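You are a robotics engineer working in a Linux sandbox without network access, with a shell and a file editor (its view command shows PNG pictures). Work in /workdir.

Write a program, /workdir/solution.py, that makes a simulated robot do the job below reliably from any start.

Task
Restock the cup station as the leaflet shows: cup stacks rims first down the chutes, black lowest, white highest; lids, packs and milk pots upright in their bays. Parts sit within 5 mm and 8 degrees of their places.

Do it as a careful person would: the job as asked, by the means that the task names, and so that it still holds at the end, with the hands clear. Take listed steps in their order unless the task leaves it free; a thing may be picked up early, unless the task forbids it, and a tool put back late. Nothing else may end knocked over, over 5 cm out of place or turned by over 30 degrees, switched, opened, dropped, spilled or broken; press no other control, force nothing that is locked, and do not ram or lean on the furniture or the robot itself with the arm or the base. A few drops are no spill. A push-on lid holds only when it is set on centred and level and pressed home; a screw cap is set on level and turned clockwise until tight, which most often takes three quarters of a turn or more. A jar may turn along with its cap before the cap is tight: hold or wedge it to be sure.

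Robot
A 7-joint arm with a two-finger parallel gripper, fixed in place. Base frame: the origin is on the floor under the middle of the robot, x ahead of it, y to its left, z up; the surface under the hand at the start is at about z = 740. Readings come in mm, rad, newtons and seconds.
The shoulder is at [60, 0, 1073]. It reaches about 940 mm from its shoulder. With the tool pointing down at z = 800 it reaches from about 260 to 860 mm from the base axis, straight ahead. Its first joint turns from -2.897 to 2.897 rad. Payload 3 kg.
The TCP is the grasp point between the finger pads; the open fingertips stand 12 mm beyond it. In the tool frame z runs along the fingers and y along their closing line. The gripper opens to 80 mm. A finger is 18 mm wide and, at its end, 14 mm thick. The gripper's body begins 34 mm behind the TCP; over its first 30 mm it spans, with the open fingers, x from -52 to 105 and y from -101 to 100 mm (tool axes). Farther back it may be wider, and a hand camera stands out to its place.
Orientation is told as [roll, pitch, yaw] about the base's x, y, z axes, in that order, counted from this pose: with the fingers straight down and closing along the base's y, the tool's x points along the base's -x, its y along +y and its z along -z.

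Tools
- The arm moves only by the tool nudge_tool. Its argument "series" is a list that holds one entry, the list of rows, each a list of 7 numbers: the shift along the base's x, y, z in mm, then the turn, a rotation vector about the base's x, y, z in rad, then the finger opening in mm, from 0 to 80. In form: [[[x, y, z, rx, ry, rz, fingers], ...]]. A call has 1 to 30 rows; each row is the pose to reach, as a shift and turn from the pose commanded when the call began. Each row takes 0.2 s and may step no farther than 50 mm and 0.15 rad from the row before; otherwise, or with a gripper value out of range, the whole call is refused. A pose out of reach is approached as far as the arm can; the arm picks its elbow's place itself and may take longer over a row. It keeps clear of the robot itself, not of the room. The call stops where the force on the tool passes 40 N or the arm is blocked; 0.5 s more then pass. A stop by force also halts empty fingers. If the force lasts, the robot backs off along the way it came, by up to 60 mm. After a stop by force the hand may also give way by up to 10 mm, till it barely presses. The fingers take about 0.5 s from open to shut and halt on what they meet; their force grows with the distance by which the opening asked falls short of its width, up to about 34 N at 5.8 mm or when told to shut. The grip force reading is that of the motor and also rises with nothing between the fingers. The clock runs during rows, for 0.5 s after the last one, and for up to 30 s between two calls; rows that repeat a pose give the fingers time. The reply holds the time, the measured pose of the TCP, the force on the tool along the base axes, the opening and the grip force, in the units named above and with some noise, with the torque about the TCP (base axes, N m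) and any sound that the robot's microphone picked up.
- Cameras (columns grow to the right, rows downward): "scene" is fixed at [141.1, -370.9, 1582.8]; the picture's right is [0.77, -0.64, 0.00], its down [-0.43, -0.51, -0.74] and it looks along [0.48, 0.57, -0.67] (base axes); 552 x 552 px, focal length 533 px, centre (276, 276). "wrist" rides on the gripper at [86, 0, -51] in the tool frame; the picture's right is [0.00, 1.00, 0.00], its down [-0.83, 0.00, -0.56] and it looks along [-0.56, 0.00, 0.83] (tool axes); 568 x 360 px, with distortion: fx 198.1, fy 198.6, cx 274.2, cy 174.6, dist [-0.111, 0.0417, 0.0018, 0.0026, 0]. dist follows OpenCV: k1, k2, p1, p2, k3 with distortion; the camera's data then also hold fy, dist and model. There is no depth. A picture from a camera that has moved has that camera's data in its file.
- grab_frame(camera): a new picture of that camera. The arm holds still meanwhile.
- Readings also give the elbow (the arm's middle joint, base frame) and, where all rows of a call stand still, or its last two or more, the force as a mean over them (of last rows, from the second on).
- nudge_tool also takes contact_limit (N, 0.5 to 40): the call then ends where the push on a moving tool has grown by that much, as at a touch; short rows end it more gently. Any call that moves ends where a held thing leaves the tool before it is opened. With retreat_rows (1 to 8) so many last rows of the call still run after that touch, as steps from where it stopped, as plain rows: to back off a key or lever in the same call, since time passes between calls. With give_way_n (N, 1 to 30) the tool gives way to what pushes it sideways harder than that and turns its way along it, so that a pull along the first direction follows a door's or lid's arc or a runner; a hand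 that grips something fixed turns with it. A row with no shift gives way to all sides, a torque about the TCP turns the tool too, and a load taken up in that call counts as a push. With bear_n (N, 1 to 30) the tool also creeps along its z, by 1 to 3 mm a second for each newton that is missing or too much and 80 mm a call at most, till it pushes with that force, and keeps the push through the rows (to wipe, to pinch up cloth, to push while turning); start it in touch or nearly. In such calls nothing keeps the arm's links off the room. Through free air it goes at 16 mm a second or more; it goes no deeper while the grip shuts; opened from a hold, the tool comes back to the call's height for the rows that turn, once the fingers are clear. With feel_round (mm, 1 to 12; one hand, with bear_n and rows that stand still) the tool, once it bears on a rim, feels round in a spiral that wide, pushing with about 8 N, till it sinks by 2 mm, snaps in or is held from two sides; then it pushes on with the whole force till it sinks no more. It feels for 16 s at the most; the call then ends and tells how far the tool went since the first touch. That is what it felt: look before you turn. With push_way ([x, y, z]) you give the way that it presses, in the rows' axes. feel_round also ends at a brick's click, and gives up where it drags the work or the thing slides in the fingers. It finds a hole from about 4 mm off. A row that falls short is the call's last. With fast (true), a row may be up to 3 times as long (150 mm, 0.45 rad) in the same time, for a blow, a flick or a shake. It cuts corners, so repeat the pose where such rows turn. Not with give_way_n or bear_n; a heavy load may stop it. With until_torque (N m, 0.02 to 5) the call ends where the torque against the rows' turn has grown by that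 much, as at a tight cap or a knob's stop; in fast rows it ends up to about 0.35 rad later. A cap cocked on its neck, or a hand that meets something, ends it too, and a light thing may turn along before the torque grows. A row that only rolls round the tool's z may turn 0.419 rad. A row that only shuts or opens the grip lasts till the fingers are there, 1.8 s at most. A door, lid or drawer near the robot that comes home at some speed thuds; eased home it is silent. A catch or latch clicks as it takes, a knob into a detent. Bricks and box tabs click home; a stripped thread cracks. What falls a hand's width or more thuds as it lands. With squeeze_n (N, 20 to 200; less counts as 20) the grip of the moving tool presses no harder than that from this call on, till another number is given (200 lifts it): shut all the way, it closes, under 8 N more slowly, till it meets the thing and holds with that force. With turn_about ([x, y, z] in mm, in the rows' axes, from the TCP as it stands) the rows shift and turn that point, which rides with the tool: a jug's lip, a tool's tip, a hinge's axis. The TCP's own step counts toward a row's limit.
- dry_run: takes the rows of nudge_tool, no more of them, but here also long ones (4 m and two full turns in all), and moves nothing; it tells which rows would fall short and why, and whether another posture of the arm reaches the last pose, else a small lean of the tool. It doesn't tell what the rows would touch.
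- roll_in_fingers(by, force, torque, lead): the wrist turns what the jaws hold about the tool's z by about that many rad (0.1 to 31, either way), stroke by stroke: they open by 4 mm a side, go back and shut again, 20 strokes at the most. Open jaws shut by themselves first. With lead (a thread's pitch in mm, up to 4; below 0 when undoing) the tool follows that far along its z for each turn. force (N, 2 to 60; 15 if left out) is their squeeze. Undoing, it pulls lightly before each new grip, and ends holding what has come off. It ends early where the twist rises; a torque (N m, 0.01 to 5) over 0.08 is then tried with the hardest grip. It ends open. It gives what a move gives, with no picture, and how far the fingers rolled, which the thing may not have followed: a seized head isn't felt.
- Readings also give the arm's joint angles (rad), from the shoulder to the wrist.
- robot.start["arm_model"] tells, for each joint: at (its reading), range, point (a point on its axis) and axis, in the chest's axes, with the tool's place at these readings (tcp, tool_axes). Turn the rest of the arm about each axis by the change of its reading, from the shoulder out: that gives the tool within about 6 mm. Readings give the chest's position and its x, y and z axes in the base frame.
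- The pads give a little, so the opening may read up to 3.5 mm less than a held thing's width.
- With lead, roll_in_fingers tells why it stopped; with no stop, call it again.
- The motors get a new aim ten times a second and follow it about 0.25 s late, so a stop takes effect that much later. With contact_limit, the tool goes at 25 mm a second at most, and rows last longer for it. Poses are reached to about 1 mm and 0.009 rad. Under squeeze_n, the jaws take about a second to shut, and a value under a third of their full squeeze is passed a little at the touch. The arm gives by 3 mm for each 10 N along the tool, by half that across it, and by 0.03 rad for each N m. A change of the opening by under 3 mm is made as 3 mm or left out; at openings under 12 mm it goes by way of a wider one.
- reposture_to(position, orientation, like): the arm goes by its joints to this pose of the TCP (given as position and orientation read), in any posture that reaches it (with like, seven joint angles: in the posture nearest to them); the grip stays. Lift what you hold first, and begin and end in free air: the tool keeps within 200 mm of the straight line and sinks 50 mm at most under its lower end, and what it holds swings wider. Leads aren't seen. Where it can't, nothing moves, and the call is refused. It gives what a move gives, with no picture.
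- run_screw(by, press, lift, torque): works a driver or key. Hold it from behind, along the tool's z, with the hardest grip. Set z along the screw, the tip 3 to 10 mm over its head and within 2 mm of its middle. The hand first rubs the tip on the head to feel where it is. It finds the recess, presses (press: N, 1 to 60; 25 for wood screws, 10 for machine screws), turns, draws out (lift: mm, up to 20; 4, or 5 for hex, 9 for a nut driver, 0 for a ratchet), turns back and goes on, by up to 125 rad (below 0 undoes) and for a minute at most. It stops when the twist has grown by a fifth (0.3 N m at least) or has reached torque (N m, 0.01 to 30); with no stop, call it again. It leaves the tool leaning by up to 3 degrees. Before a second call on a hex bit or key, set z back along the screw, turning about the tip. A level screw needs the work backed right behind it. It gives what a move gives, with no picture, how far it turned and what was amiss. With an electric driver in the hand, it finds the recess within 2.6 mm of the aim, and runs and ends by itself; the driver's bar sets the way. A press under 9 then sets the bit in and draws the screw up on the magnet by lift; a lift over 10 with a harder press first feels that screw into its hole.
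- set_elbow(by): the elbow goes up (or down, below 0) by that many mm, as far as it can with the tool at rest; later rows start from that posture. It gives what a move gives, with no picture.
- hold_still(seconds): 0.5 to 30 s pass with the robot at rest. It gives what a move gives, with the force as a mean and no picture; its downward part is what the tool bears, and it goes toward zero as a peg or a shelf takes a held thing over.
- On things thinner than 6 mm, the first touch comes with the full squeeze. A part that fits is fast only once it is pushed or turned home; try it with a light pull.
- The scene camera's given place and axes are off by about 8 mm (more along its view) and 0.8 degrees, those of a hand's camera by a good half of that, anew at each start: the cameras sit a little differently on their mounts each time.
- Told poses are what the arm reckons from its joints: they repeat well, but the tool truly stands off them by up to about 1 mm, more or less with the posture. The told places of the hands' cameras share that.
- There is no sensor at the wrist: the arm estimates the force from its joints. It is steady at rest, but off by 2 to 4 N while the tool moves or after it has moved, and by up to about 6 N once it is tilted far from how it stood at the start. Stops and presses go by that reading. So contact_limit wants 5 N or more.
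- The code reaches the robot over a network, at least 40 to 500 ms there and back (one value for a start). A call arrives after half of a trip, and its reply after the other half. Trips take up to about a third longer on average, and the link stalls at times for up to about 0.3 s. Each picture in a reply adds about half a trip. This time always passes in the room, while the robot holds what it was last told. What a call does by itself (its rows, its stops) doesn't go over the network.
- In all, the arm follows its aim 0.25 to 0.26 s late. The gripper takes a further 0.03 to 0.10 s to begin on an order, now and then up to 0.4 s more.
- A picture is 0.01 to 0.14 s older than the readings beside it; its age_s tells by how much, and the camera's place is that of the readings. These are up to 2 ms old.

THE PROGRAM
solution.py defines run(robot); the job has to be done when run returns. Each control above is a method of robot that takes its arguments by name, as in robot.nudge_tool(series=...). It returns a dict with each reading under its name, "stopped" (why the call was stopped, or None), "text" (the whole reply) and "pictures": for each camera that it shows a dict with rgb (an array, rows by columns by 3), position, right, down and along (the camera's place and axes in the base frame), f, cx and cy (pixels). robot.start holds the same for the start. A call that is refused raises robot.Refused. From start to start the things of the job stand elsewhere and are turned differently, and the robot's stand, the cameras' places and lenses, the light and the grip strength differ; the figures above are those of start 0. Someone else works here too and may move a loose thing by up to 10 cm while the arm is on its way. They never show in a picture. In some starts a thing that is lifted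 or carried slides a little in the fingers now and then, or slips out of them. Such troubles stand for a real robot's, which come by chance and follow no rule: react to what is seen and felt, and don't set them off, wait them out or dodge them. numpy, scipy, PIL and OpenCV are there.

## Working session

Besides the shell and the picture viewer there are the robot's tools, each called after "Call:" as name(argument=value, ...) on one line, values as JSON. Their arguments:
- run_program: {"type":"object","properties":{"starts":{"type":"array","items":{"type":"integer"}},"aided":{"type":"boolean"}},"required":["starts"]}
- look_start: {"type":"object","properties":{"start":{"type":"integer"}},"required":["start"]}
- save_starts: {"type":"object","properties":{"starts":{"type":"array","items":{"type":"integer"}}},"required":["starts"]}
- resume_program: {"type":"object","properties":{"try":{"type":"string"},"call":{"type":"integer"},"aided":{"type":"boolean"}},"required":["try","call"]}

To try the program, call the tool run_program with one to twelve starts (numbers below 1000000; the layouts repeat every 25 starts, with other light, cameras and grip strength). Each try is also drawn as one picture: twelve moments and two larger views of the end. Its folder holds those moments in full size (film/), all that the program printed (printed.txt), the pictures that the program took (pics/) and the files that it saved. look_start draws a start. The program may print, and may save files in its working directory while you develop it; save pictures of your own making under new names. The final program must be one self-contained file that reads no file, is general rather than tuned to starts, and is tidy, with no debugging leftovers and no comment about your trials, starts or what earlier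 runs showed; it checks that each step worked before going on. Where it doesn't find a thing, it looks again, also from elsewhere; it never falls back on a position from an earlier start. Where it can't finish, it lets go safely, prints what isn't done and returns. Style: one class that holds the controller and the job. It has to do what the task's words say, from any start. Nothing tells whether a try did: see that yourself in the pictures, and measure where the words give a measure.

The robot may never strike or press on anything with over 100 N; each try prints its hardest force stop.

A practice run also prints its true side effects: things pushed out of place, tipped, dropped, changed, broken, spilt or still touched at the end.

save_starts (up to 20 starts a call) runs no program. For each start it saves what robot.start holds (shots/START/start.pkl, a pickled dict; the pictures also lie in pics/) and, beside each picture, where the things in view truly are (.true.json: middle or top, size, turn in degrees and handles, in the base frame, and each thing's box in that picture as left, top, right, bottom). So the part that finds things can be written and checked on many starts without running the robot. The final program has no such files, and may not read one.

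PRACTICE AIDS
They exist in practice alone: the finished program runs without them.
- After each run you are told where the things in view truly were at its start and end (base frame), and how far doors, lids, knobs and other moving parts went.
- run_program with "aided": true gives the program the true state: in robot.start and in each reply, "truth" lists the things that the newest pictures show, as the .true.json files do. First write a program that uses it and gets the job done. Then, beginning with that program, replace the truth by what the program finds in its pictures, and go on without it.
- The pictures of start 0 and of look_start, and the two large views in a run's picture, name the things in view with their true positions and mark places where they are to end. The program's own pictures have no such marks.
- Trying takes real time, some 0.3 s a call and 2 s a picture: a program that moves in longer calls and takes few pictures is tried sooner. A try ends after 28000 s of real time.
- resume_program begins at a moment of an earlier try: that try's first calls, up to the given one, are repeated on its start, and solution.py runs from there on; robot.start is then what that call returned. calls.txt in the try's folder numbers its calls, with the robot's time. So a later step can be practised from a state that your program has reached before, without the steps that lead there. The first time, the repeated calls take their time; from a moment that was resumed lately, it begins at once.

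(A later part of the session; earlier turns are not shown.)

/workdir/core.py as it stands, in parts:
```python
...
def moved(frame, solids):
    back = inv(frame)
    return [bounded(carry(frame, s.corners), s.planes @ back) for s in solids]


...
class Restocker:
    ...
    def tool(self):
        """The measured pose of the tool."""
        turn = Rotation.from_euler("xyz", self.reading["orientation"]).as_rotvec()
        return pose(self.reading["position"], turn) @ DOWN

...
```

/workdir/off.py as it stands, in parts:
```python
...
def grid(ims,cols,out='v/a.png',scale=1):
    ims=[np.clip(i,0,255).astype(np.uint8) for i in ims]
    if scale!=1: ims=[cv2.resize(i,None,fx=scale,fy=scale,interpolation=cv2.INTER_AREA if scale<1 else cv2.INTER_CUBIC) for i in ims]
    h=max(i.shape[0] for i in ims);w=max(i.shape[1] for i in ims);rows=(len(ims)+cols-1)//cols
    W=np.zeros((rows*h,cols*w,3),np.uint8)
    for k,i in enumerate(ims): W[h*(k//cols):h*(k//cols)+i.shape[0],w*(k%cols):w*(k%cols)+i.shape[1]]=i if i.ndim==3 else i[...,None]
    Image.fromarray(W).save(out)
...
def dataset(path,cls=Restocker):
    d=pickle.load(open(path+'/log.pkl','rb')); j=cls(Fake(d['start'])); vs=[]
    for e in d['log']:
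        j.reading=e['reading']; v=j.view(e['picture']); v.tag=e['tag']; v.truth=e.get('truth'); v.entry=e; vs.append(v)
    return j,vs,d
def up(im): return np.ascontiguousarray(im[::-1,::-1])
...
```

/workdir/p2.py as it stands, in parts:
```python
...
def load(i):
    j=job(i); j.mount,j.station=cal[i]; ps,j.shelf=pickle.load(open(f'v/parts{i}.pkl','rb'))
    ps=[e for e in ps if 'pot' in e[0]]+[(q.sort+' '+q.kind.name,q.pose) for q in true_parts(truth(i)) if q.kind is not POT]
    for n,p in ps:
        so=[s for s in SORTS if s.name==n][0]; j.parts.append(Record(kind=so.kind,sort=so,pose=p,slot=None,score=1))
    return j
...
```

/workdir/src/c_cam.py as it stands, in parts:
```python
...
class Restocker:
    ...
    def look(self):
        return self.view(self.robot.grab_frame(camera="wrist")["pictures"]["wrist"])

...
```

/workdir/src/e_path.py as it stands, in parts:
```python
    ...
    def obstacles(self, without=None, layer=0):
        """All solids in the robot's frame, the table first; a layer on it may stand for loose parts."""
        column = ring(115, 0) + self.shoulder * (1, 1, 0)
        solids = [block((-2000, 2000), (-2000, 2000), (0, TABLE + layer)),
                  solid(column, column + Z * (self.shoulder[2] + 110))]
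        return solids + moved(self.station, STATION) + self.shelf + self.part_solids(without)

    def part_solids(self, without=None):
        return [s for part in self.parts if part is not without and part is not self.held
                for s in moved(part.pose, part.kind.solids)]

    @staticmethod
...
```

```bash
cd /workdir; cat src/h_plan.py dev1.py off.py p2.py o12.py o4.py
```

```text
    # ----- planning -----

    @staticmethod
    def grasp(level, lean, skew=0, roll=0):
        """The tool's pose in a part's frame; with a lean over 0 the camera is on top."""
        return (pose(np.multiply.outer(level, Z)) @ spin(Z, skew) @ spin(Y, lean) @ spin(X, roll)
                @ DOWN @ inv(PADS))

    @staticmethod
    def worth(room):
        """What some room round the hand is worth: the first few mm count most."""
        return room + 2 * np.minimum(room - 6, 0)

    def approach(self, part, frames, holds, costs, opening, back):
        """The best of some ways to bring the hand to a part's pose and away again, or None.

        The hand comes down from a safe height and covers the last stretch against the
        vector back. Room counts for a way; its cost and strained joints count against it.
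        """
        solids, hand = self.obstacles(part), self.hand_points(opening)
        frames, holds = np.broadcast_arrays(frames, holds)
        tools, room = frames @ inv(holds), np.full(len(frames), np.inf)
        for points in (hand[::8], hand):
            rows = np.flatnonzero(room > LEAST_ROOM)
            room[rows] = clearance(carry(tools[rows], points), solids, AMPLE_ROOM)
        rows = np.flatnonzero(room > LEAST_ROOM)
        best = None
        for elbow in (0, 1, -1):
            hopes = (self.worth(room) - costs)[rows] - 4 * abs(elbow)
            if not len(rows) or best and best.merit > hopes.max() - 1:
                break
            joints, reached = self.postures(tools[rows], elbow)
            strain = self.strain(joints)
            usable = reached & (strain < 1) & (self.arm_room(joints, solids) > LEAST_ROOM)
            hopes -= 5 * strain
            for k in [k for k in np.argsort(-hopes) if usable[k]][:20]:
                if best and best.merit > hopes[k] - 1:
                    break
                plan = Record(frame=frames[rows[k]], hold=holds[rows[k]], opening=opening, back=back)
                if self.lead_away(part, plan, joints[k], solids):
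                    plan.merit -= costs[rows[k]] + 4 * abs(elbow)
                    best = plan if not best or plan.merit > best.merit else best
        return best

    def lead_away(self, part, plan, joints, solids):
        """Completes a plan with the best climb to the safe height; tells whether there is one."""
        tool = plan.frame @ inv(plan.hold)
        hand = carry(tool, self.hand_points(plan.opening))
        load = carry(plan.frame, part.kind.points)
        shares, drifts = np.linspace(0, 1, 7), np.array([0, -0.3, 0.5, -0.7, 1, -1.2])
        near = (clearance(hand + np.outer(shares, plan.back)[:, None], solids, AMPLE_ROOM) + shares).min()
        if near < LEAST_ROOM:
            return False
        rise = max(0, TABLE + SAFE_HEIGHT - plan.back[2] - min(hand[:, 2].min(), load[:, 2].min()))
        climbs = rise * (Z + np.outer(drifts, unit((tool[:3, 3] - self.shoulder) * (1, 1, 0))))
        ways = plan.back + climbs[:, None] * shares[:, None] ** 1.5
        stops = pose(ways[:, ::2]) @ tool
        angles, reached = self.inverse(stops.reshape(-1, 4, 4), joints, 18)
        rooms = np.where(reached, self.arm_room(angles, solids), -1).reshape(-1, 4).min(1)
        strains = np.maximum(self.strain(angles).reshape(-1, 4).max(1), self.strain(joints))
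        plan.merit = -np.inf
        for k in np.flatnonzero((rooms > LEAST_ROOM) & (strains < 1)):
            room, cost = min(near, rooms[k]), 5 * strains[k] + abs(drifts[k])
            if self.worth(room) - cost > plan.merit:
                room = min(room, clearance(hand + ways[k, 1:, None], solids, AMPLE_ROOM).min(),
                           clearance(load + ways[k, 1:, None], solids, AMPLE_ROOM).min() + 4)
                if room > LEAST_ROOM and self.worth(room) - cost > plan.merit:
                    plan.merit, plan.room = self.worth(room) - cost, room
                    plan.high, plan.joints = stops[k, -1], angles[4 * k + 3]
        return plan.merit > -np.inf

    def plan_pick(self, part, hold):
        """How to take a part from the table so that it is held in some way."""
        turns = spin(Z, HANDLING[part.kind.name].turns)
        return self.approach(part, part.pose @ turns, hold, np.zeros(len(turns)),
                             part.kind.width + PICK_GAP, 50 * Z)

    def plan_release(self, part, slot, hold):
        """How to put a part that is held in some way into its place."""
        handling = HANDLING[part.kind.name]
        seat, turns = self.station @ slot.seat, spin(Z, handling.turns)
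        frames = np.concatenate([seat @ release @ turns for _, release in handling.releases])
        costs = np.repeat([cost for cost, _ in handling.releases], len(turns)).astype(float)
        if part.kind is CUP:
            costs += 2 * (1 + (frames @ inv(hold))[:, :3, 0] @ seat[:3, 1])
        return self.approach(part, frames, hold, costs, part.kind.width + RELEASE_GAP,
                             seat[:3, 2] * (handling.depth + 12))

    def plan_transfer(self, slot, parts):
        """Of some parts, the one that best goes to a place, with the ways to do it; or None."""
        best, handling = None, HANDLING[slot.sort.kind.name]
        for level, lean in product(handling.levels, handling.leans):
            cost = abs(lean) / 15 + (level - handling.levels[0]) / 3
            if best and best.merit > 3 * AMPLE_ROOM - cost - 5:
                continue
            hold = inv(self.grasp(level, lean))
            release = self.plan_release(parts[0], slot, hold)
            for part in parts:
                if release and (not best or AMPLE_ROOM + 2 * release.merit - cost > best.merit + 1):
                    pick = self.plan_pick(part, hold)
                    merit = pick and pick.merit + 2 * release.merit - cost
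                    if pick and (not best or merit > best.merit):
                        best = Record(part=part, pick=pick, release=release, merit=merit, lean=(level,lean))
        return best

    def plan_rescue(self, part):
        """Any way to take a part off the table, be it askew, or None."""
        handling, leans = HANDLING[part.kind.name], (0, 12, -12, 25, -25, 37, -37, 50, -50, 65, 80)
        if part.kind is not PACK:
            groups = [(part.kind.width, lattice(handling.levels, leans, range(0, 360, 12)), 0)]
        else:
            grips = lattice((74, 90), leans, range(0, 360, 15))
            narrow = np.abs(grips[:, 2] % 180 - 90) < 20
            groups = [(width, grips[which], roll) for roll in (0, 12, -12, 22, -22)
                      for width, which in ((PACK.width, ~narrow), (25, narrow))]
        best = None
        for width, grips, roll in groups:
            if best and best.merit > AMPLE_ROOM - abs(roll) / 4 - 2:
                continue
            levels, slants, skews = grips.T
            costs = abs(roll) / 4 + np.abs(slants) / 40 + (levels - levels.min()) / 10
            if part.kind is PACK:
                costs += np.abs((skews + 45) % 90 - 45) / 8
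            plan = self.approach(part, part.pose, inv(self.grasp(levels, slants, skews, roll)), costs,
                                 width + PICK_GAP, 50 * Z)
            best = plan if plan and (not best or plan.merit > best.merit) else best
        return best

import pickle, time
class Dev(Restocker):
    log=[]
    def look(self):
        r=self.robot.grab_frame(camera="wrist"); v=self.view(r['pictures']['wrist'])
        self.log.append(dict(tag=self.tag,picture=r['pictures']['wrist'],reading={k:x for k,x in self.reading.items() if k not in('pictures','truth')},truth=r.get('truth')))
        return v
def run(robot):
    j=Dev(robot); p=robot.start['pictures']; t=time.time()
    j.station=j.guess_station([j.view(p['wrist']),j.view(p['scene'],False)])[0][1]
    j.shelf=moved(j.station,[solid([(x,y,z) for x in(-330,330) for y,z in((120,0),(120,130),(300,390),(500,390),(500,0))])])
    n=[]
    try:
        j.tag='cal'
        for d,side,tilt in ((310,0,0),(330,0,-20),(290,-70,20),(340,-125,5),(230,0,20),(290,70,20),(340,125,5)):
            n.append(len(j.look_at((0,-86,20),d,side,tilt)))
        j.tag='survey'
        for x,y in ((-400,150),(-400,-60),(-300,-230),(0,-230),(0,100),(300,-230),(400,-60),(400,150)):
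            pt=carry(j.station,[(x,y,50)])[0]; b=(pt-j.shoulder)@j.station[:3,:3]
            n.append(len(j.look_at((x,y,50),350,np.degrees(np.arctan2(b[1],b[0]))-90,10)))
    except Exception as e: print('ERR',repr(e))
    print(n,round(time.time()-t),j.reading['clock'])
    pickle.dump(dict(start=robot.start,log=j.log),open('log.pkl','wb'))
import pickle, json, glob, time, sys
from core import *
from PIL import Image
class Fake:
    def __init__(s,start): s.start=start
def job(i,cls=Restocker): return cls(Fake(pickle.load(open(f'shots/{i}/start.pkl','rb'))))
def truth(i): return json.load(open(f'shots/{i}/pics/000_scene.true.json'))['things']
def stpose(things):
    st=[x for x in things if 'station' in x['name']][0]
    return pose((*st['centre'][:2],740))@spin(Z,st['yaw'])
def err(A,B):
    D=inv(A)@B; return np.r_[D[:3,3],Rotation.from_matrix(D[:3,:3]).as_rotvec()/DEG]
def grid(ims,cols,out='v/a.png',scale=1):
    ims=[np.clip(i,0,255).astype(np.uint8) for i in ims]
    if scale!=1: ims=[cv2.resize(i,None,fx=scale,fy=scale,interpolation=cv2.INTER_AREA if scale<1 else cv2.INTER_CUBIC) for i in ims]
    h=max(i.shape[0] for i in ims);w=max(i.shape[1] for i in ims);rows=(len(ims)+cols-1)//cols
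    W=np.zeros((rows*h,cols*w,3),np.uint8)
    for k,i in enumerate(ims): W[h*(k//cols):h*(k//cols)+i.shape[0],w*(k%cols):w*(k%cols)+i.shape[1]]=i if i.ndim==3 else i[...,None]
    Image.fromarray(W).save(out)
np.set_printoptions(precision=2,suppress=True,linewidth=200)
def dataset(path,cls=Restocker):
    d=pickle.load(open(path+'/log.pkl','rb')); j=cls(Fake(d['start'])); vs=[]
    for e in d['log']:
        j.reading=e['reading']; v=j.view(e['picture']); v.tag=e['tag']; v.truth=e.get('truth'); v.entry=e; vs.append(v)
    return j,vs,d
def up(im): return np.ascontiguousarray(im[::-1,::-1])
def true_parts(things):
    out=[]
    for t in things:
        n=t['name']
        if 'station' in n or 'leaf' in n: continue
        kind=CUP if 'cup' in n else LID if 'lid' in n else POT if 'pot' in n else PACK
        out.append(Record(kind=kind,sort=n.split()[0],pose=pose((*t['centre'][:2],740))@spin(Z,t['yaw'])))
    return out
from off import *
cal=pickle.load(open('cal.pkl','rb'))
def load(i):
    j=job(i); j.mount,j.station=cal[i]; ps,j.shelf=pickle.load(open(f'v/parts{i}.pkl','rb'))
    ps=[e for e in ps if 'pot' in e[0]]+[(q.sort+' '+q.kind.name,q.pose) for q in true_parts(truth(i)) if q.kind is not POT]
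    for n,p in ps:
        so=[s for s in SORTS if s.name==n][0]; j.parts.append(Record(kind=so.kind,sort=so,pose=p,slot=None,score=1))
    return j
def fill(j,n):
    for sl in j.slots[:n]:
        c=[p for p in j.parts if p.sort is sl.sort and not p.slot]
        if c: p=c[0]; p.slot=sl; sl.part=p; p.pose=j.station@sl.seat
if __name__=='__main__':
  for i in range(1,13):
    j=load(i); print(i,'shoulder in station',carry(inv(j.station),[j.shoulder])[0].round())
  print(j.arm.low,j.arm.high)
  for i,n in ((1,3),(1,13),(1,18),(9,3),(9,18),(2,13)):
    j=load(i); fill(j,n); sl=j.slots[n]; p=[p for p in j.parts if p.sort is sl.sort and not p.slot][0]; H=HANDLING[p.kind.name]
    seat=j.station@sl.seat; frames=np.concatenate([seat@r@spin(Z,H.turns) for _,r in H.releases]); hand=j.hand_points(p.kind.width+8); S=j.obstacles(p)
    for lean in H.leans:
        T=frames@j.grasp(p.kind,lean); room=clearance(carry(T,hand),S,12); k=np.flatnonzero(room>2)
        if not len(k): print(i,n,lean,'no room',room.max()); continue
        o=[]
        for w in (0*Z,seat[:3,2]*(H.depth+12),seat[:3,2]*(H.depth+12)+Z*100):
            q,ok=j.inverse(pose(w)@T[k]); o.append((int(ok.sum()),int((ok&(j.strain(q)<1)).sum()),int((ok&(j.arm_room(q,S)>2)).sum())))
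        print(i,n,lean,len(k),room.max().round(1),o,bool(j.plan_release(p,sl,inv(j.grasp(p.kind,lean)))))
from off import *
cal=pickle.load(open('cal.pkl','rb')); ims=[]; allp={}
class D(Restocker):
    def examine(s,*a):
        p=super().examine(*a); s.cands.append(p); return p
for i in map(int,sys.argv[1:]):
    j,vs,d=dataset(f'runs/009_start{i}',D); j.mount,j.station=cal[i]; t=time.time(); j.cands=[]
    sc=j.find_shelf([vs[k] for k in (1,7,11,13,14)]); t1=time.time(); sh=carry(inv(j.station),j.shelf[0].corners[[1,5]])
    j.find_parts(vs); T=true_parts(truth(i)); E=[]
    for q in T:
        c=[p for p in j.parts if p.kind is q.kind and norm(p.pose[:2,3]-q.pose[:2,3])<8 and p.sort.name.split()[0]==q.sort]
        if not c: print('  MISS',q.sort,q.kind.name,carry(inv(j.station),[q.pose[:3,3]]),[(p.sort.name,round(p.score,2),norm(p.pose[:2,3]-q.pose[:2,3]).round()) for p in j.cands if norm(p.pose[:2,3]-q.pose[:2,3])<25]); continue
        e=err(q.pose,c[0].pose); E.append((norm(e[:2]),abs((e[5]+90)%180-90) if q.kind is PACK else 0))
    rej=[p for p in j.cands if not any(p is q for q in j.parts)]
    print(i,'shelf',round(sc,2),sh[:,:2].ravel().round(),len(j.parts),'min',{k.name[:3]:(round(float(min([p.score for p in j.parts if p.kind is k],default=0)),2),round(float(max([p.score for p in rej if p.kind is k],default=0)),2)) for k in (CUP,PACK,LID,POT)},'err',np.max(E,0),np.mean(E,0)[0].round(2),round(t1-t,1),round(time.time()-t1,1))
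    pickle.dump(([(SORTS.index(p.sort) if 0 else p.sort.name,p.pose) for p in j.parts],j.shelf),open(f'v/parts{i}.pkl','wb'))
from off import *
out=pickle.load(open('cal.pkl','rb'))
for i in range(13,25):
    j,vs,d=dataset(f'runs/009_start{i}'); p=d['start']['pictures']; j.reading=d['start']; t=time.time()
    j.station=j.guess_station([j.view(p['wrist']),j.view(p['scene'],False)])[0][1]
    s0,j.station=j.seek_station(vs[0],40,7.5)
    cal=[vs[k] for k in (0,1,2,3,4,5,6,9,10,11,12)]
    q=j.calibrate(cal); x=err(np.eye(4),j.mount)
    print(i,round(s0,2),'q',round(q,2),x[:3],x[3:6]*17.45,err(stpose(truth(i)),j.station)[[0,1,5]],round(time.time()-t,1))
    out[i]=(j.mount,j.station)
pickle.dump(out,open('cal.pkl','wb'))
```

View /workdir/start0/pics/000_scene.png

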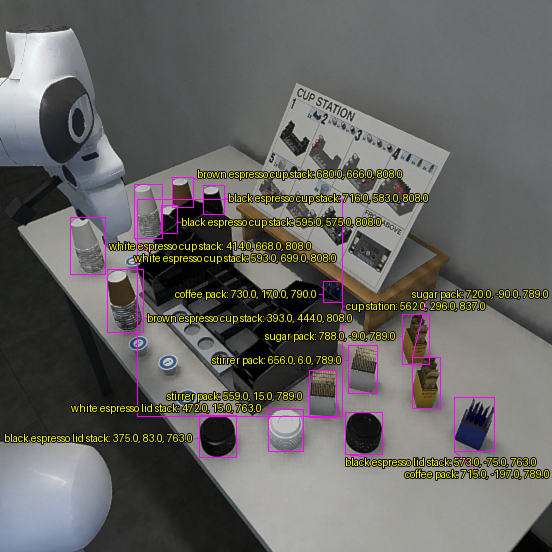

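```bash
cd /workdir; ls -t v | head -60; ls runs; ls runs/008_start0/pics | head -80; cat runs/008_start0/printed.txt | cut -c1-220 | head -70
```

```text
p1a.txt
p1b.txt
a.png
parts24.pkl
parts12.pkl
parts23.pkl
parts11.pkl
parts22.pkl
parts10.pkl
parts21.pkl
parts9.pkl
parts20.pkl
parts8.pkl
parts19.pkl
parts7.pkl
parts18.pkl
parts6.pkl
parts17.pkl
parts5.pkl
parts16.pkl
parts4.pkl
parts15.pkl
parts3.pkl
parts14.pkl
parts2.pkl
parts13.pkl
parts1.pkl
l1
b.png
002_start3
004_start0
005_start0
006_start0
007_start0
008_start0
009_start1
009_start10
009_start11
009_start12
009_start13
009_start14
009_start15
009_start16
009_start17
009_start18
009_start19
009_start2
009_start20
009_start21
009_start22
009_start23
009_start24
009_start3
009_start4
009_start5
009_start6
009_start7
009_start8
009_start9
010_start13
010_start14
010_start15
010_start16
010_start17
010_start18
010_start19
010_start20
010_start21
010_start22
010_start23
010_start24
000_scene.json
000_scene.png
000_wrist.json
000_wrist.png
023_wrist.json
023_wrist.png
028_wrist.json
028_wrist.png
031_wrist.json
031_wrist.png
035_wrist.json
035_wrist.png
066_wrist.json
066_wrist.png
070_wrist.json
070_wrist.png
076_wrist.json
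076_wrist.png
107_wrist.json
107_wrist.png
111_wrist.json
111_wrist.png
117_wrist.json
117_wrist.png
146_wrist.json
146_wrist.png
149_wrist.json
149_wrist.png
155_wrist.json
155_wrist.png
189_wrist.json
189_wrist.png
192_wrist.json
192_wrist.png
198_wrist.json
198_wrist.png
200_scene.json
200_scene.png
cup 0 143 (37.4, 17.9) [392.6, 443.7, 883.5] [0.0, 0.4, 0.1]
cup 0 135 (39.2, 18.6) [392.9, 443.9, 875.5] [0.2, 0.4, 1.8]
cup 0 125 (41.2, 19.5) [393.1, 443.8, 865.7] [-0.9, 0.0, 2.2]
cup 0 108 (44.8, 19.2) [393.0, 444.0, 848.5] [0.3, 0.3, 1.1]
cup 0 116 (43.2, 18.7) [392.9, 444.0, 856.9] [0.7, -0.7, -1.0]
clock: 25.1
position: [392.5, 443.4, 1100.2]
orientation: [0.0, -0.002, 0.002]
wrist_force: [-1.8, -0.8, 1.6]
mean force: [-1.84, -0.83, 1.63]
torque: [0.15, -0.08, 0.03]
grip_width: 43.2
grip_force: 19.2
joint angles: [0.89, -0.002, 0.037, 1.995, -0.002, 1.148, 0.927]
elbow: [108.9, 65.9, 1388.9]
chest position: [-0.0, 0.0, 1073.0]
chest axes: [[1.0, 0.0, 0.0], [0.0, 1.0, 0.0], [0.0, 0.0, 1.0]]
cup held [([-368.2, 119.7, 68.0], -77.0, 0), ([175.1, -40.8, 257.0], -69.0, 45)] [174.3 -75.7 291.2]
  push -> [174.1   4.  211.5] stopped in row 8: the force on the tool changed by as much as was asked; the commanded pose now lies on the row's line, as far along as the tool got [-1.3, -1.5, 3.5] 43.2
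cup [([-368.2, 119.7, 68.0], -77.0, 0), ([174.4, 37.2, 175.0], -68.0, 45)]
lid 90 55 (47.2, 19.5) [572.5, -75.2, 795.0] [-1.2, -0.6, 1.5]
lid 90 53 (48.0, 19.8) [572.3, -75.3, 792.7] [-0.7, -1.5, 2.6]
lid 90 51 (48.8, 18.5) [572.4, -75.1, 791.1] [-0.4, -1.7, 2.6]
lid 90 49 (59.0, 19.9) [572.4, -75.1, 788.6] [-0.3, -1.5, 1.6]
lid 90 47 (59.0, 19.4) [572.4, -75.0, 787.2] [0.5, -1.5, 1.9]
lid 90 44 (59.0, 19.8) [572.4, -75.1, 784.2] [-0.1, -0.5, 2.0]
lid 90 42 (59.2, 20.1) [572.5, -75.1, 782.2] [0.0, 0.3, 1.7]
  push -> [  0.6 -23.4  50.3] stopped in row 9: the force on the tool changed by as much as was asked; the commanded pose now lies on the row's line, as far along as the tool got [-1.1, 1.9, 1.5] 59.2
lid [([1.1, -22.0, 31.0], -123.0, 0), ([281.8, -91.3, 23.0], -101.0, 0), ([213.4, -188.0, 23.0], -112.0, 0)]
STOP clock: 88.4
position: [655.8, 5.7, 883.4]
orientation: [0.0, 0.01, -0.956]
wrist_force: [-0.8, -0.7, 1.2]
torque: [0.11, 0.04, 0.16]
grip_width: 54.8
grip_force: 0.1
joint angles: [0.005, 0.4, 0.002, 2.044, 0.012, 0.705, 0.956]
elbow: [258.9, 1.1, 1331.9]
joints allow a turn about the tool's z of: [1.745, -5.236]
chest position: [-0.1, 0.0, 1073.0]
chest axes: [[1.0, 0.0, 0.0001], [0.0, 1.0, 0.0], [-0.0001, 0.0, 1.0]]
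stops so far: 1, the hardest at 40 N
stopped in row 5: the force on the tool passed its limit at 40 N (the readings are from after the stop); the commanded pose is now the measured one wanted [656.   6. 845.]
stir narrow -55 105 (0.0, 26.4) [656.2, 6.1, 883.9] [-0.5, 0.9, 1.0]
STOP clock: 93.5
position: [659.1, 8.9, 878.6]
orientation: [0.033, 0.073, -0.937]
wrist_force: [0.6, 0.7, 0.9]
torque: [-0.08, 0.07, 0.17]
grip_width: 55.0
grip_force: 0.0
joint angles: [-0.044, 0.421, 0.045, 2.023, 0.093, 0.717, 0.866]
elbow: [264.0, -4.9, 1328.0]
joints allow a turn about the tool's z of: [1.745, -5.236]
chest position: [0.3, 0.3, 1073.0]
chest axes: [[1.0, 0.0001, -0.0003], [-0.0001, 1.0, -0.0003], [0.0003, 0.0003, 1.0]]
stops so far: 2, the hardest at 57 N
stopped in row 2: the force on the tool passed its limit at 57 N (the readings are from after the stop); the commanded pose is now the measured one wanted [656.   6. 835.]
stir narrow -55 95 (0.4, 0.0) [659.0, 7.7, 879.1] [0.1, -1.9, 1.4]
STOP clock: 98.3
position: [660.0, 4.9, 874.5]
orientation: [0.033, 0.045, -0.946]
wrist_force: [-2.4, -0.2, 0.6]
torque: [0.0, -0.26, 0.03]
grip_width: 54.8
grip_force: 0.1
joint angles: [-0.03, 0.424, 0.03, 2.033, 0.07, 0.686, 0.89]
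elbow: [265.1, -4.0, 1327.0]
joints allow a turn about the tool's z of: [1.745, -5.236]
chest position: [0.1, 0.1, 1073.0]
```

```bash
cd /workdir; ls v/l1 | head; cat runs/008_start0/printed.txt | cut -c1-200 | grep -v -E '^(clock|position|orient|wrist_f|torque|grip_|joint|elbow|chest|stops|mean)' | tail -50; cat shots/0/pics/000_scene.true.json | python3 -c "import json,sys; d=json.load(sys.stdin); print(d.keys()); [print(t) for t in d['things'][:6]]"; grep -v -E '^\s*$' ex4.py | head -80
```

```text
v/l1
  push -> [174.1   4.  211.5] stopped in row 8: the force on the tool changed by as much as was asked; the commanded pose now lies on the row's line, as far along as the tool got [-1.3, -1.5, 3.5] 43.
cup [([-368.2, 119.7, 68.0], -77.0, 0), ([174.4, 37.2, 175.0], -68.0, 45)]
lid 90 55 (47.2, 19.5) [572.5, -75.2, 795.0] [-1.2, -0.6, 1.5]
lid 90 53 (48.0, 19.8) [572.3, -75.3, 792.7] [-0.7, -1.5, 2.6]
lid 90 51 (48.8, 18.5) [572.4, -75.1, 791.1] [-0.4, -1.7, 2.6]
lid 90 49 (59.0, 19.9) [572.4, -75.1, 788.6] [-0.3, -1.5, 1.6]
lid 90 47 (59.0, 19.4) [572.4, -75.0, 787.2] [0.5, -1.5, 1.9]
lid 90 44 (59.0, 19.8) [572.4, -75.1, 784.2] [-0.1, -0.5, 2.0]
lid 90 42 (59.2, 20.1) [572.5, -75.1, 782.2] [0.0, 0.3, 1.7]
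  push -> [  0.6 -23.4  50.3] stopped in row 9: the force on the tool changed by as much as was asked; the commanded pose now lies on the row's line, as far along as the tool got [-1.1, 1.9, 1.5] 59.2
lid [([1.1, -22.0, 31.0], -123.0, 0), ([281.8, -91.3, 23.0], -101.0, 0), ([213.4, -188.0, 23.0], -112.0, 0)]
STOP clock: 88.4
stopped in row 5: the force on the tool passed its limit at 40 N (the readings are from after the stop); the commanded pose is now the measured one wanted [656.   6. 845.]
stir narrow -55 105 (0.0, 26.4) [656.2, 6.1, 883.9] [-0.5, 0.9, 1.0]
STOP clock: 93.5
stopped in row 2: the force on the tool passed its limit at 57 N (the readings are from after the stop); the commanded pose is now the measured one wanted [656.   6. 835.]
stir narrow -55 95 (0.4, 0.0) [659.0, 7.7, 879.1] [0.1, -1.9, 1.4]
STOP clock: 98.3
stopped in row 2: the force on the tool passed its limit at 40 N (the readings are from after the stop); the commanded pose is now the measured one wanted [656.   6. 822.]
stir narrow -55 82 (0.0, 0.0) [660.2, 4.5, 874.3] [-1.2, -1.6, 1.1]
STOP clock: 109.0
stopped in row 5: the force on the tool passed its limit at 40 N (the readings are from after the stop); the commanded pose is now the measured one wanted [656.   6. 845.]
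stir 35 105 (0.0, 7.9) [656.2, 6.3, 898.7] [-0.5, -0.9, -0.4]
STOP clock: 114.2
stopped in row 2: the force on the tool passed its limit at 45 N (the readings are from after the stop); the commanded pose is now the measured one wanted [656.   6. 835.]
stir 35 95 (0.0, 6.6) [658.4, 8.4, 895.5] [0.0, -0.9, 3.3]
STOP clock: 119.5
stopped in row 2: the force on the tool passed its limit at 40 N (the readings are from after the stop); the commanded pose is now the measured one wanted [656.   6. 822.]
stir 35 82 (0.0, 0.1) [658.3, 8.4, 892.4] [0.3, 0.0, 0.5]
  push -> [-16.8  37.9 114.4] None [-1.4, -0.1, 1.8] 0.0
stir [([291.7, 92.7, 49.0], -145.0, 0), ([282.2, -4.3, 49.0], -136.0, 0)]
sugar narrow 51 105 (20.0, 18.2) [720.4, -89.7, 844.9] [-1.7, -0.2, 1.6]
sugar narrow 51 95 (20.4, 18.5) [720.4, -89.7, 834.9] [0.2, -0.6, 2.1]
sugar narrow 51 82 (20.4, 19.0) [720.2, -89.6, 822.0] [-0.3, -0.1, 1.9]
sugar -39 105 (34.8, 19.5) [719.9, -90.2, 845.4] [0.3, -0.5, 0.3]
sugar -39 95 (35.0, 20.2) [719.8, -90.1, 835.2] [-0.8, -1.8, -0.5]
sugar -39 82 (35.2, 17.4) [720.0, -90.1, 822.3] [0.8, 0.1, 1.6]
STOP clock: 173.8
  push -> [-52.8  38.5 151.9] stopped in row 3: the force on the tool changed by as much as was asked; the commanded pose now lies on the row's line, as far along as the tool got [0.9, 0.0, 1.2] 35.2
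sugar [([307.3, 224.6, 49.0], -32.0, 0), ([-12.6, 38.1, 91.0], -90.0, 93)]
coffee 19 105 (34.8, 19.8) [715.5, -196.2, 845.6] [-0.4, 0.5, 3.6]
coffee 19 95 (35.2, 17.4) [715.5, -196.0, 835.2] [-0.1, 0.2, 0.8]
coffee 19 82 (35.2, 19.8) [715.4, -195.8, 822.3] [-1.9, -0.8, 3.5]
pot 0 36 (36.4, 19.3) [390.8, 274.7, 775.7] [-1.3, -1.6, 2.1]
pot 0 34 (36.4, 19.1) [390.7, 274.6, 773.6] [-0.7, -1.1, 1.6]
pot 0 30 (36.4, 18.2) [390.9, 274.8, 769.5] [-0.5, -0.7, 0.9]
pot 0 20 (33.2, 18.7) [391.0, 274.9, 759.2] [-1.1, -0.3, 1.9]
pot 0 26 (36.8, 19.6) [390.9, 274.8, 765.5] [-0.2, 0.7, 1.6]
  push -> [ 25.4 -85.2  36.8] stopped in row 7: the force on the tool changed by as much as was asked; the commanded pose now lies on the row's line, as far along as the tool got [0.2, 0.4, 2.5] 36.8
pot []
dict_keys(['time_s', 'things'])
{'name': 'cup station', 'centre': [562.0, 296.0, 837.0], 'size': [420.0, 222.0, 194.0], 'yaw': -90.0, 'tilt': 0, 'foot_top_z': [740.0, 934.0], 'box': [137, 199, 342, 416]}
{'name': 'black espresso cup stack', 'centre': [595.0, 575.0, 808.0], 'size': [56.0, 56.0, 136.0], 'yaw': -99.0, 'tilt': 0, 'foot_top_z': [740.0, 875.0], 'box': [161, 205, 177, 233]}
{'name': 'brown espresso cup stack', 'centre': [680.0, 666.0, 808.0], 'size': [56.0, 56.0, 136.0], 'yaw': -77.0, 'tilt': 0, 'foot_top_z': [740.0, 875.0], 'box': [172, 177, 193, 207]}
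{'name': 'white espresso cup stack', 'centre': [414.0, 668.0, 808.0], 'size': [56.0, 56.0, 136.0], 'yaw': 77.0, 'tilt': 0, 'foot_top_z': [740.0, 875.0], 'box': [70, 217, 105, 274]}
{'name': 'black espresso cup stack', 'centre': [716.0, 583.0, 808.0], 'size': [56.0, 56.0, 136.0], 'yaw': 82.0, 'tilt': 0, 'foot_top_z': [740.0, 875.0], 'box': [203, 185, 224, 214]}
{'name': 'brown espresso cup stack', 'centre': [393.0, 444.0, 808.0], 'size': [56.0, 56.0, 136.0], 'yaw': -60.0, 'tilt': 0, 'foot_top_z': [740.0, 875.0], 'box': [107, 269, 143, 332]}
def run(robot):
    b=Ex(robot)
    def widths(name,xy,yaw,zs,op):
        R=Rz(np.radians(yaw))@R0; b.up(); b.rep([*xy,1050],R); b.fingers(op)
        for z in zs:
            b.go([*xy,740+z],R); w=b.fingers(0,squeeze_n=20); print(name,yaw,z,w,b.r['position'],b.r['wrist_force'])
            if z!=zs[-1]: b.fingers(op)
        return R
    # cup
    R=widths('cup',(393,444),0,(143,135,125,108,116),64)
    b.up(1100); b.snap(); print(b.robot.hold_still(seconds=1)['text'])
    a=b.S@np.array([0,-1,1])/2**.5; n=b.S@np.array([0,1,1])/2**.5
    R=b.S@Rz(np.pi/2)@Ry(-np.pi/4)@R0; L=b.st([174.3,-6,177])+31.5*n
    b.rep(L+a*130+[0,0,30],R); b.go(L+a*130,R); r=b.snap(); print('cup held',b.tr('brown',r),b.loc(b.p)); b.go(L+a*40,R); b.push(-a*35); b.snap(); b.fingers(58); b.go(L+a*130,R); r=b.snap(); print('cup',b.tr('brown',r))
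    # lid
    R=widths('lid',(573,-75),90,(55,53,51,49,47,44,42),78)
    b.up(); b.snap(); R=b.S@Rz(np.pi/2)@R0; b.rep(b.st([0,-24,300]),R); b.go(b.st([0,-24,85]),R); b.snap(); b.go(b.st([0,-24,62]),R); b.push([0,0,-18]); b.fingers(70); b.go(b.st([0,-24,200]),R); r=b.snap(); print('lid',b.tr('lid',r))
    # packs
    widths('stir narrow',(656,6),-55,(105,95,82),55); b.fingers(55)
    R=widths('stir',(656,6),35,(105,95,82),60)
    b.up(); b.snap(); R=b.S@Rz(np.pi)@R0; b.rep(b.st([-17.5,37.5,310]),R); b.go(b.st([-17.5,37.5,175]),R); b.snap(); b.go(b.st([-17.5,37.5,145]),R); b.push([0,0,-30]); b.fingers(55); b.go(b.st([-17.5,37.5,250]),R); r=b.snap(); print('stir',b.tr('stir',r))
    widths('sugar narrow',(720,-90),51,(105,95,82),55); b.fingers(55)
    R=widths('sugar',(720,-90),-39,(105,95,82),60)
    b.up(); b.snap(); R=b.S@Rz(np.pi)@R0; b.rep(b.st([-52.5,37.5,310]),R); b.go(b.st([-52.5,37.5,175]),R); b.snap(); b.go(b.st([-52.5,37.5,145]),R); b.push([0,0,-30]); b.fingers(55); b.go(b.st([-52.5,37.5,250]),R); r=b.snap(); print('sugar',b.tr('sugar',r))
    widths('coffee',(715,-197),19,(105,95,82),60); b.fingers(55)
    R=widths('pot',(562-171.35,296-21.09),0,(36,34,30,20,26),52)
    b.up(900); b.snap(); R=b.S@Rz(np.pi/2)@R0; b.go(b.st([25,-86,160]),R); b.go(b.st([25,-86,60]),R); b.snap(); b.go(b.st([25,-86,45]),R); b.push([0,0,-16]); b.fingers(48); b.go(b.st([25,-86,200]),R); r=b.snap(); print('pot',b.tr('pot',r))
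    b.up(1150); b.snap('scene')
```

```bash
cd /workdir; python3 -c "
from PIL import Image
import glob
im=Image.open('runs/009_start3/pics/'+sorted(__import__('os').listdir('runs/009_start3/pics'))[-1]) if 0 else None
from off import *
j,vs,d=dataset('runs/009_start3')
grid([up(vs[k].rgb) for k in (1,11)],1,scale=2)
"
```

```text
(no output)
```

View /workdir/v/a.png

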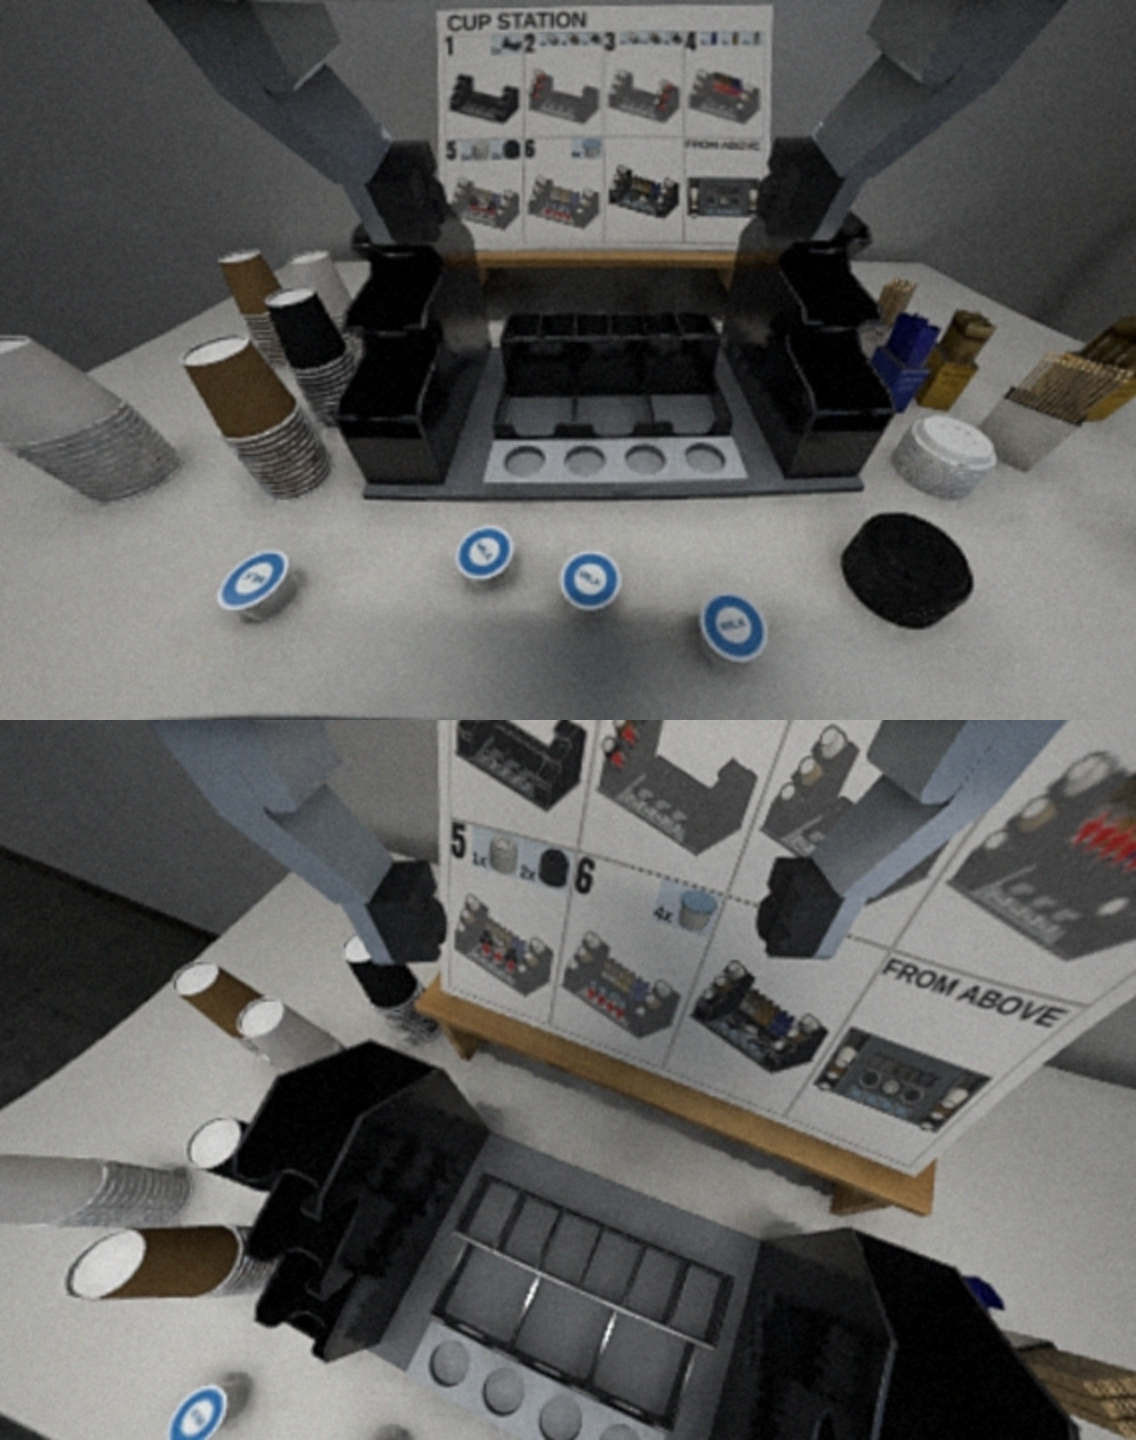

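```bash
cd /workdir; df -h . | tail -1; cat runs/009_start3/pics/$(ls runs/009_start3/pics | grep json | sed -n 3p); cat runp1.sh p1.py; python3 - <<'E'
import re
s=open('src/e_path.py').read()
s=s.replace("""self.shelf + self.part_solids(without)

    def part_solids(self, without=None):
        return [s for part in self.parts if part is not without and part is not self.held
                for s in moved(part.pose, part.kind.solids)]
""","""self.shelf + self.part_solids(without or self.held)

    def part_solids(self, without=None):
        return [s for part in self.parts if part is not without for s in moved(part.pose, part.kind.solids)]
""")
open('src/e_path.py','w').write(s)
s=open('src/c_cam.py').read()
s=s.replace("""    def look(self):
        return""","""    def look(self):
        if self.held:
            self.held.pose = self.tool() @ self.held.hold
        return""")
open('src/c_cam.py','w').write(s)
s=open('src/h_plan.py').read()
s=s.replace(", merit=merit, lean=(level,lean))",", merit=merit)")
open('src/h_plan.py','w').write(s)
E
```

```text
/dev/vda        252G  2.0G   80G   3% /
{"position": [334.8, 253.1, 1050.4], "right": [-0.033, 0.9995, -0.0004], "down": [0.8258, 0.0275, 0.5632], "along": [0.5629, 0.0182, -0.8263], "f": 198.1, "cx": 274.2, "cy": 174.6, "fy": 198.6, "dist": [-0.111, 0.0417, 0.0018, 0.0026, 0], "model": "radial", "age_s": 0.035}export OMP_NUM_THREADS=1; cd /workdir
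(timeout 560 python3 p1.py $(seq 1 12) > v/p1a.txt 2>&1 &  timeout 560 python3 p1.py $(seq 13 24) > v/p1b.txt 2>&1; wait); cat v/p1a.txt v/p1b.txt
from p2 import *
def tag(r):
    G=inv(r.hold)@PADS@DOWN; e=Rotation.from_matrix(G[:3,:3]).as_euler('ZYX',degrees=True); return f'(l{G[2,3]:.0f} s{e[0]%90:.0f} a{e[1]:.0f} r{e[2]:.0f})'
f=lambda a:f'{a.room:.0f}'+('F' if abs(a.joints[4])>1.6 else '')
for i in map(int,sys.argv[1:]):
    j=load(i)
    t=time.time(); out=[]
    for n,sl in enumerate(j.slots):
        c=[p for p in j.parts if p.sort is sl.sort and not p.slot]
        b=j.plan_transfer(sl,c)
        if not b:
            rs=[(j.plan_rescue(p),p) for p in c]; r,p=max(rs,key=lambda e:e[0].merit if e[0] else -99)
            H=HANDLING[p.kind.name]; rel=any(j.plan_release(p,sl,inv(j.grasp(H.levels[0],l))) for l in H.leans)
            s=f'\n   FAIL{n}'+str(carry(inv(j.station),[p.pose[:3,3]])[0,:2].round())+(f'{tag(r)}{f(r)}' if r else ' NO RESCUE')+('' if rel else ' NO RELEASE')
            if not r or r.room<6:
                keep=j.parts; j.parts=[q for q in keep if q.slot or q is p]; r=j.plan_rescue(p); s+=' alone:'+(f'{tag(r)}{f(r)}' if r else 'NO')
                if not r or r.room<6:
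                    st=j.station; j.station=st@pose(-100*X); j.parts=[p]; r=j.plan_rescue(p); s+=' slid:'+(f'{tag(r)}{f(r)}' if r else 'NO'); j.station=st
                j.parts=keep
            out.append(s)
        else:
            p=b.part; d=inv(j.station@sl.seat)@b.release.frame
            if p.kind is LID or min(b.pick.room,b.release.room)<5 or 'F' in f(b.pick)+f(b.release): out.append(f'{n}={b.lean[1]}:{f(b.pick)}/{f(b.release)}'+(f'd{d[2,3]:.0f}' if p.kind in (LID,POT) else ''))
        p.slot=sl; sl.part=p; p.pose=j.station@sl.seat
    print(i,f'{time.time()-t:.0f}s',' '.join(out),flush=True)
```

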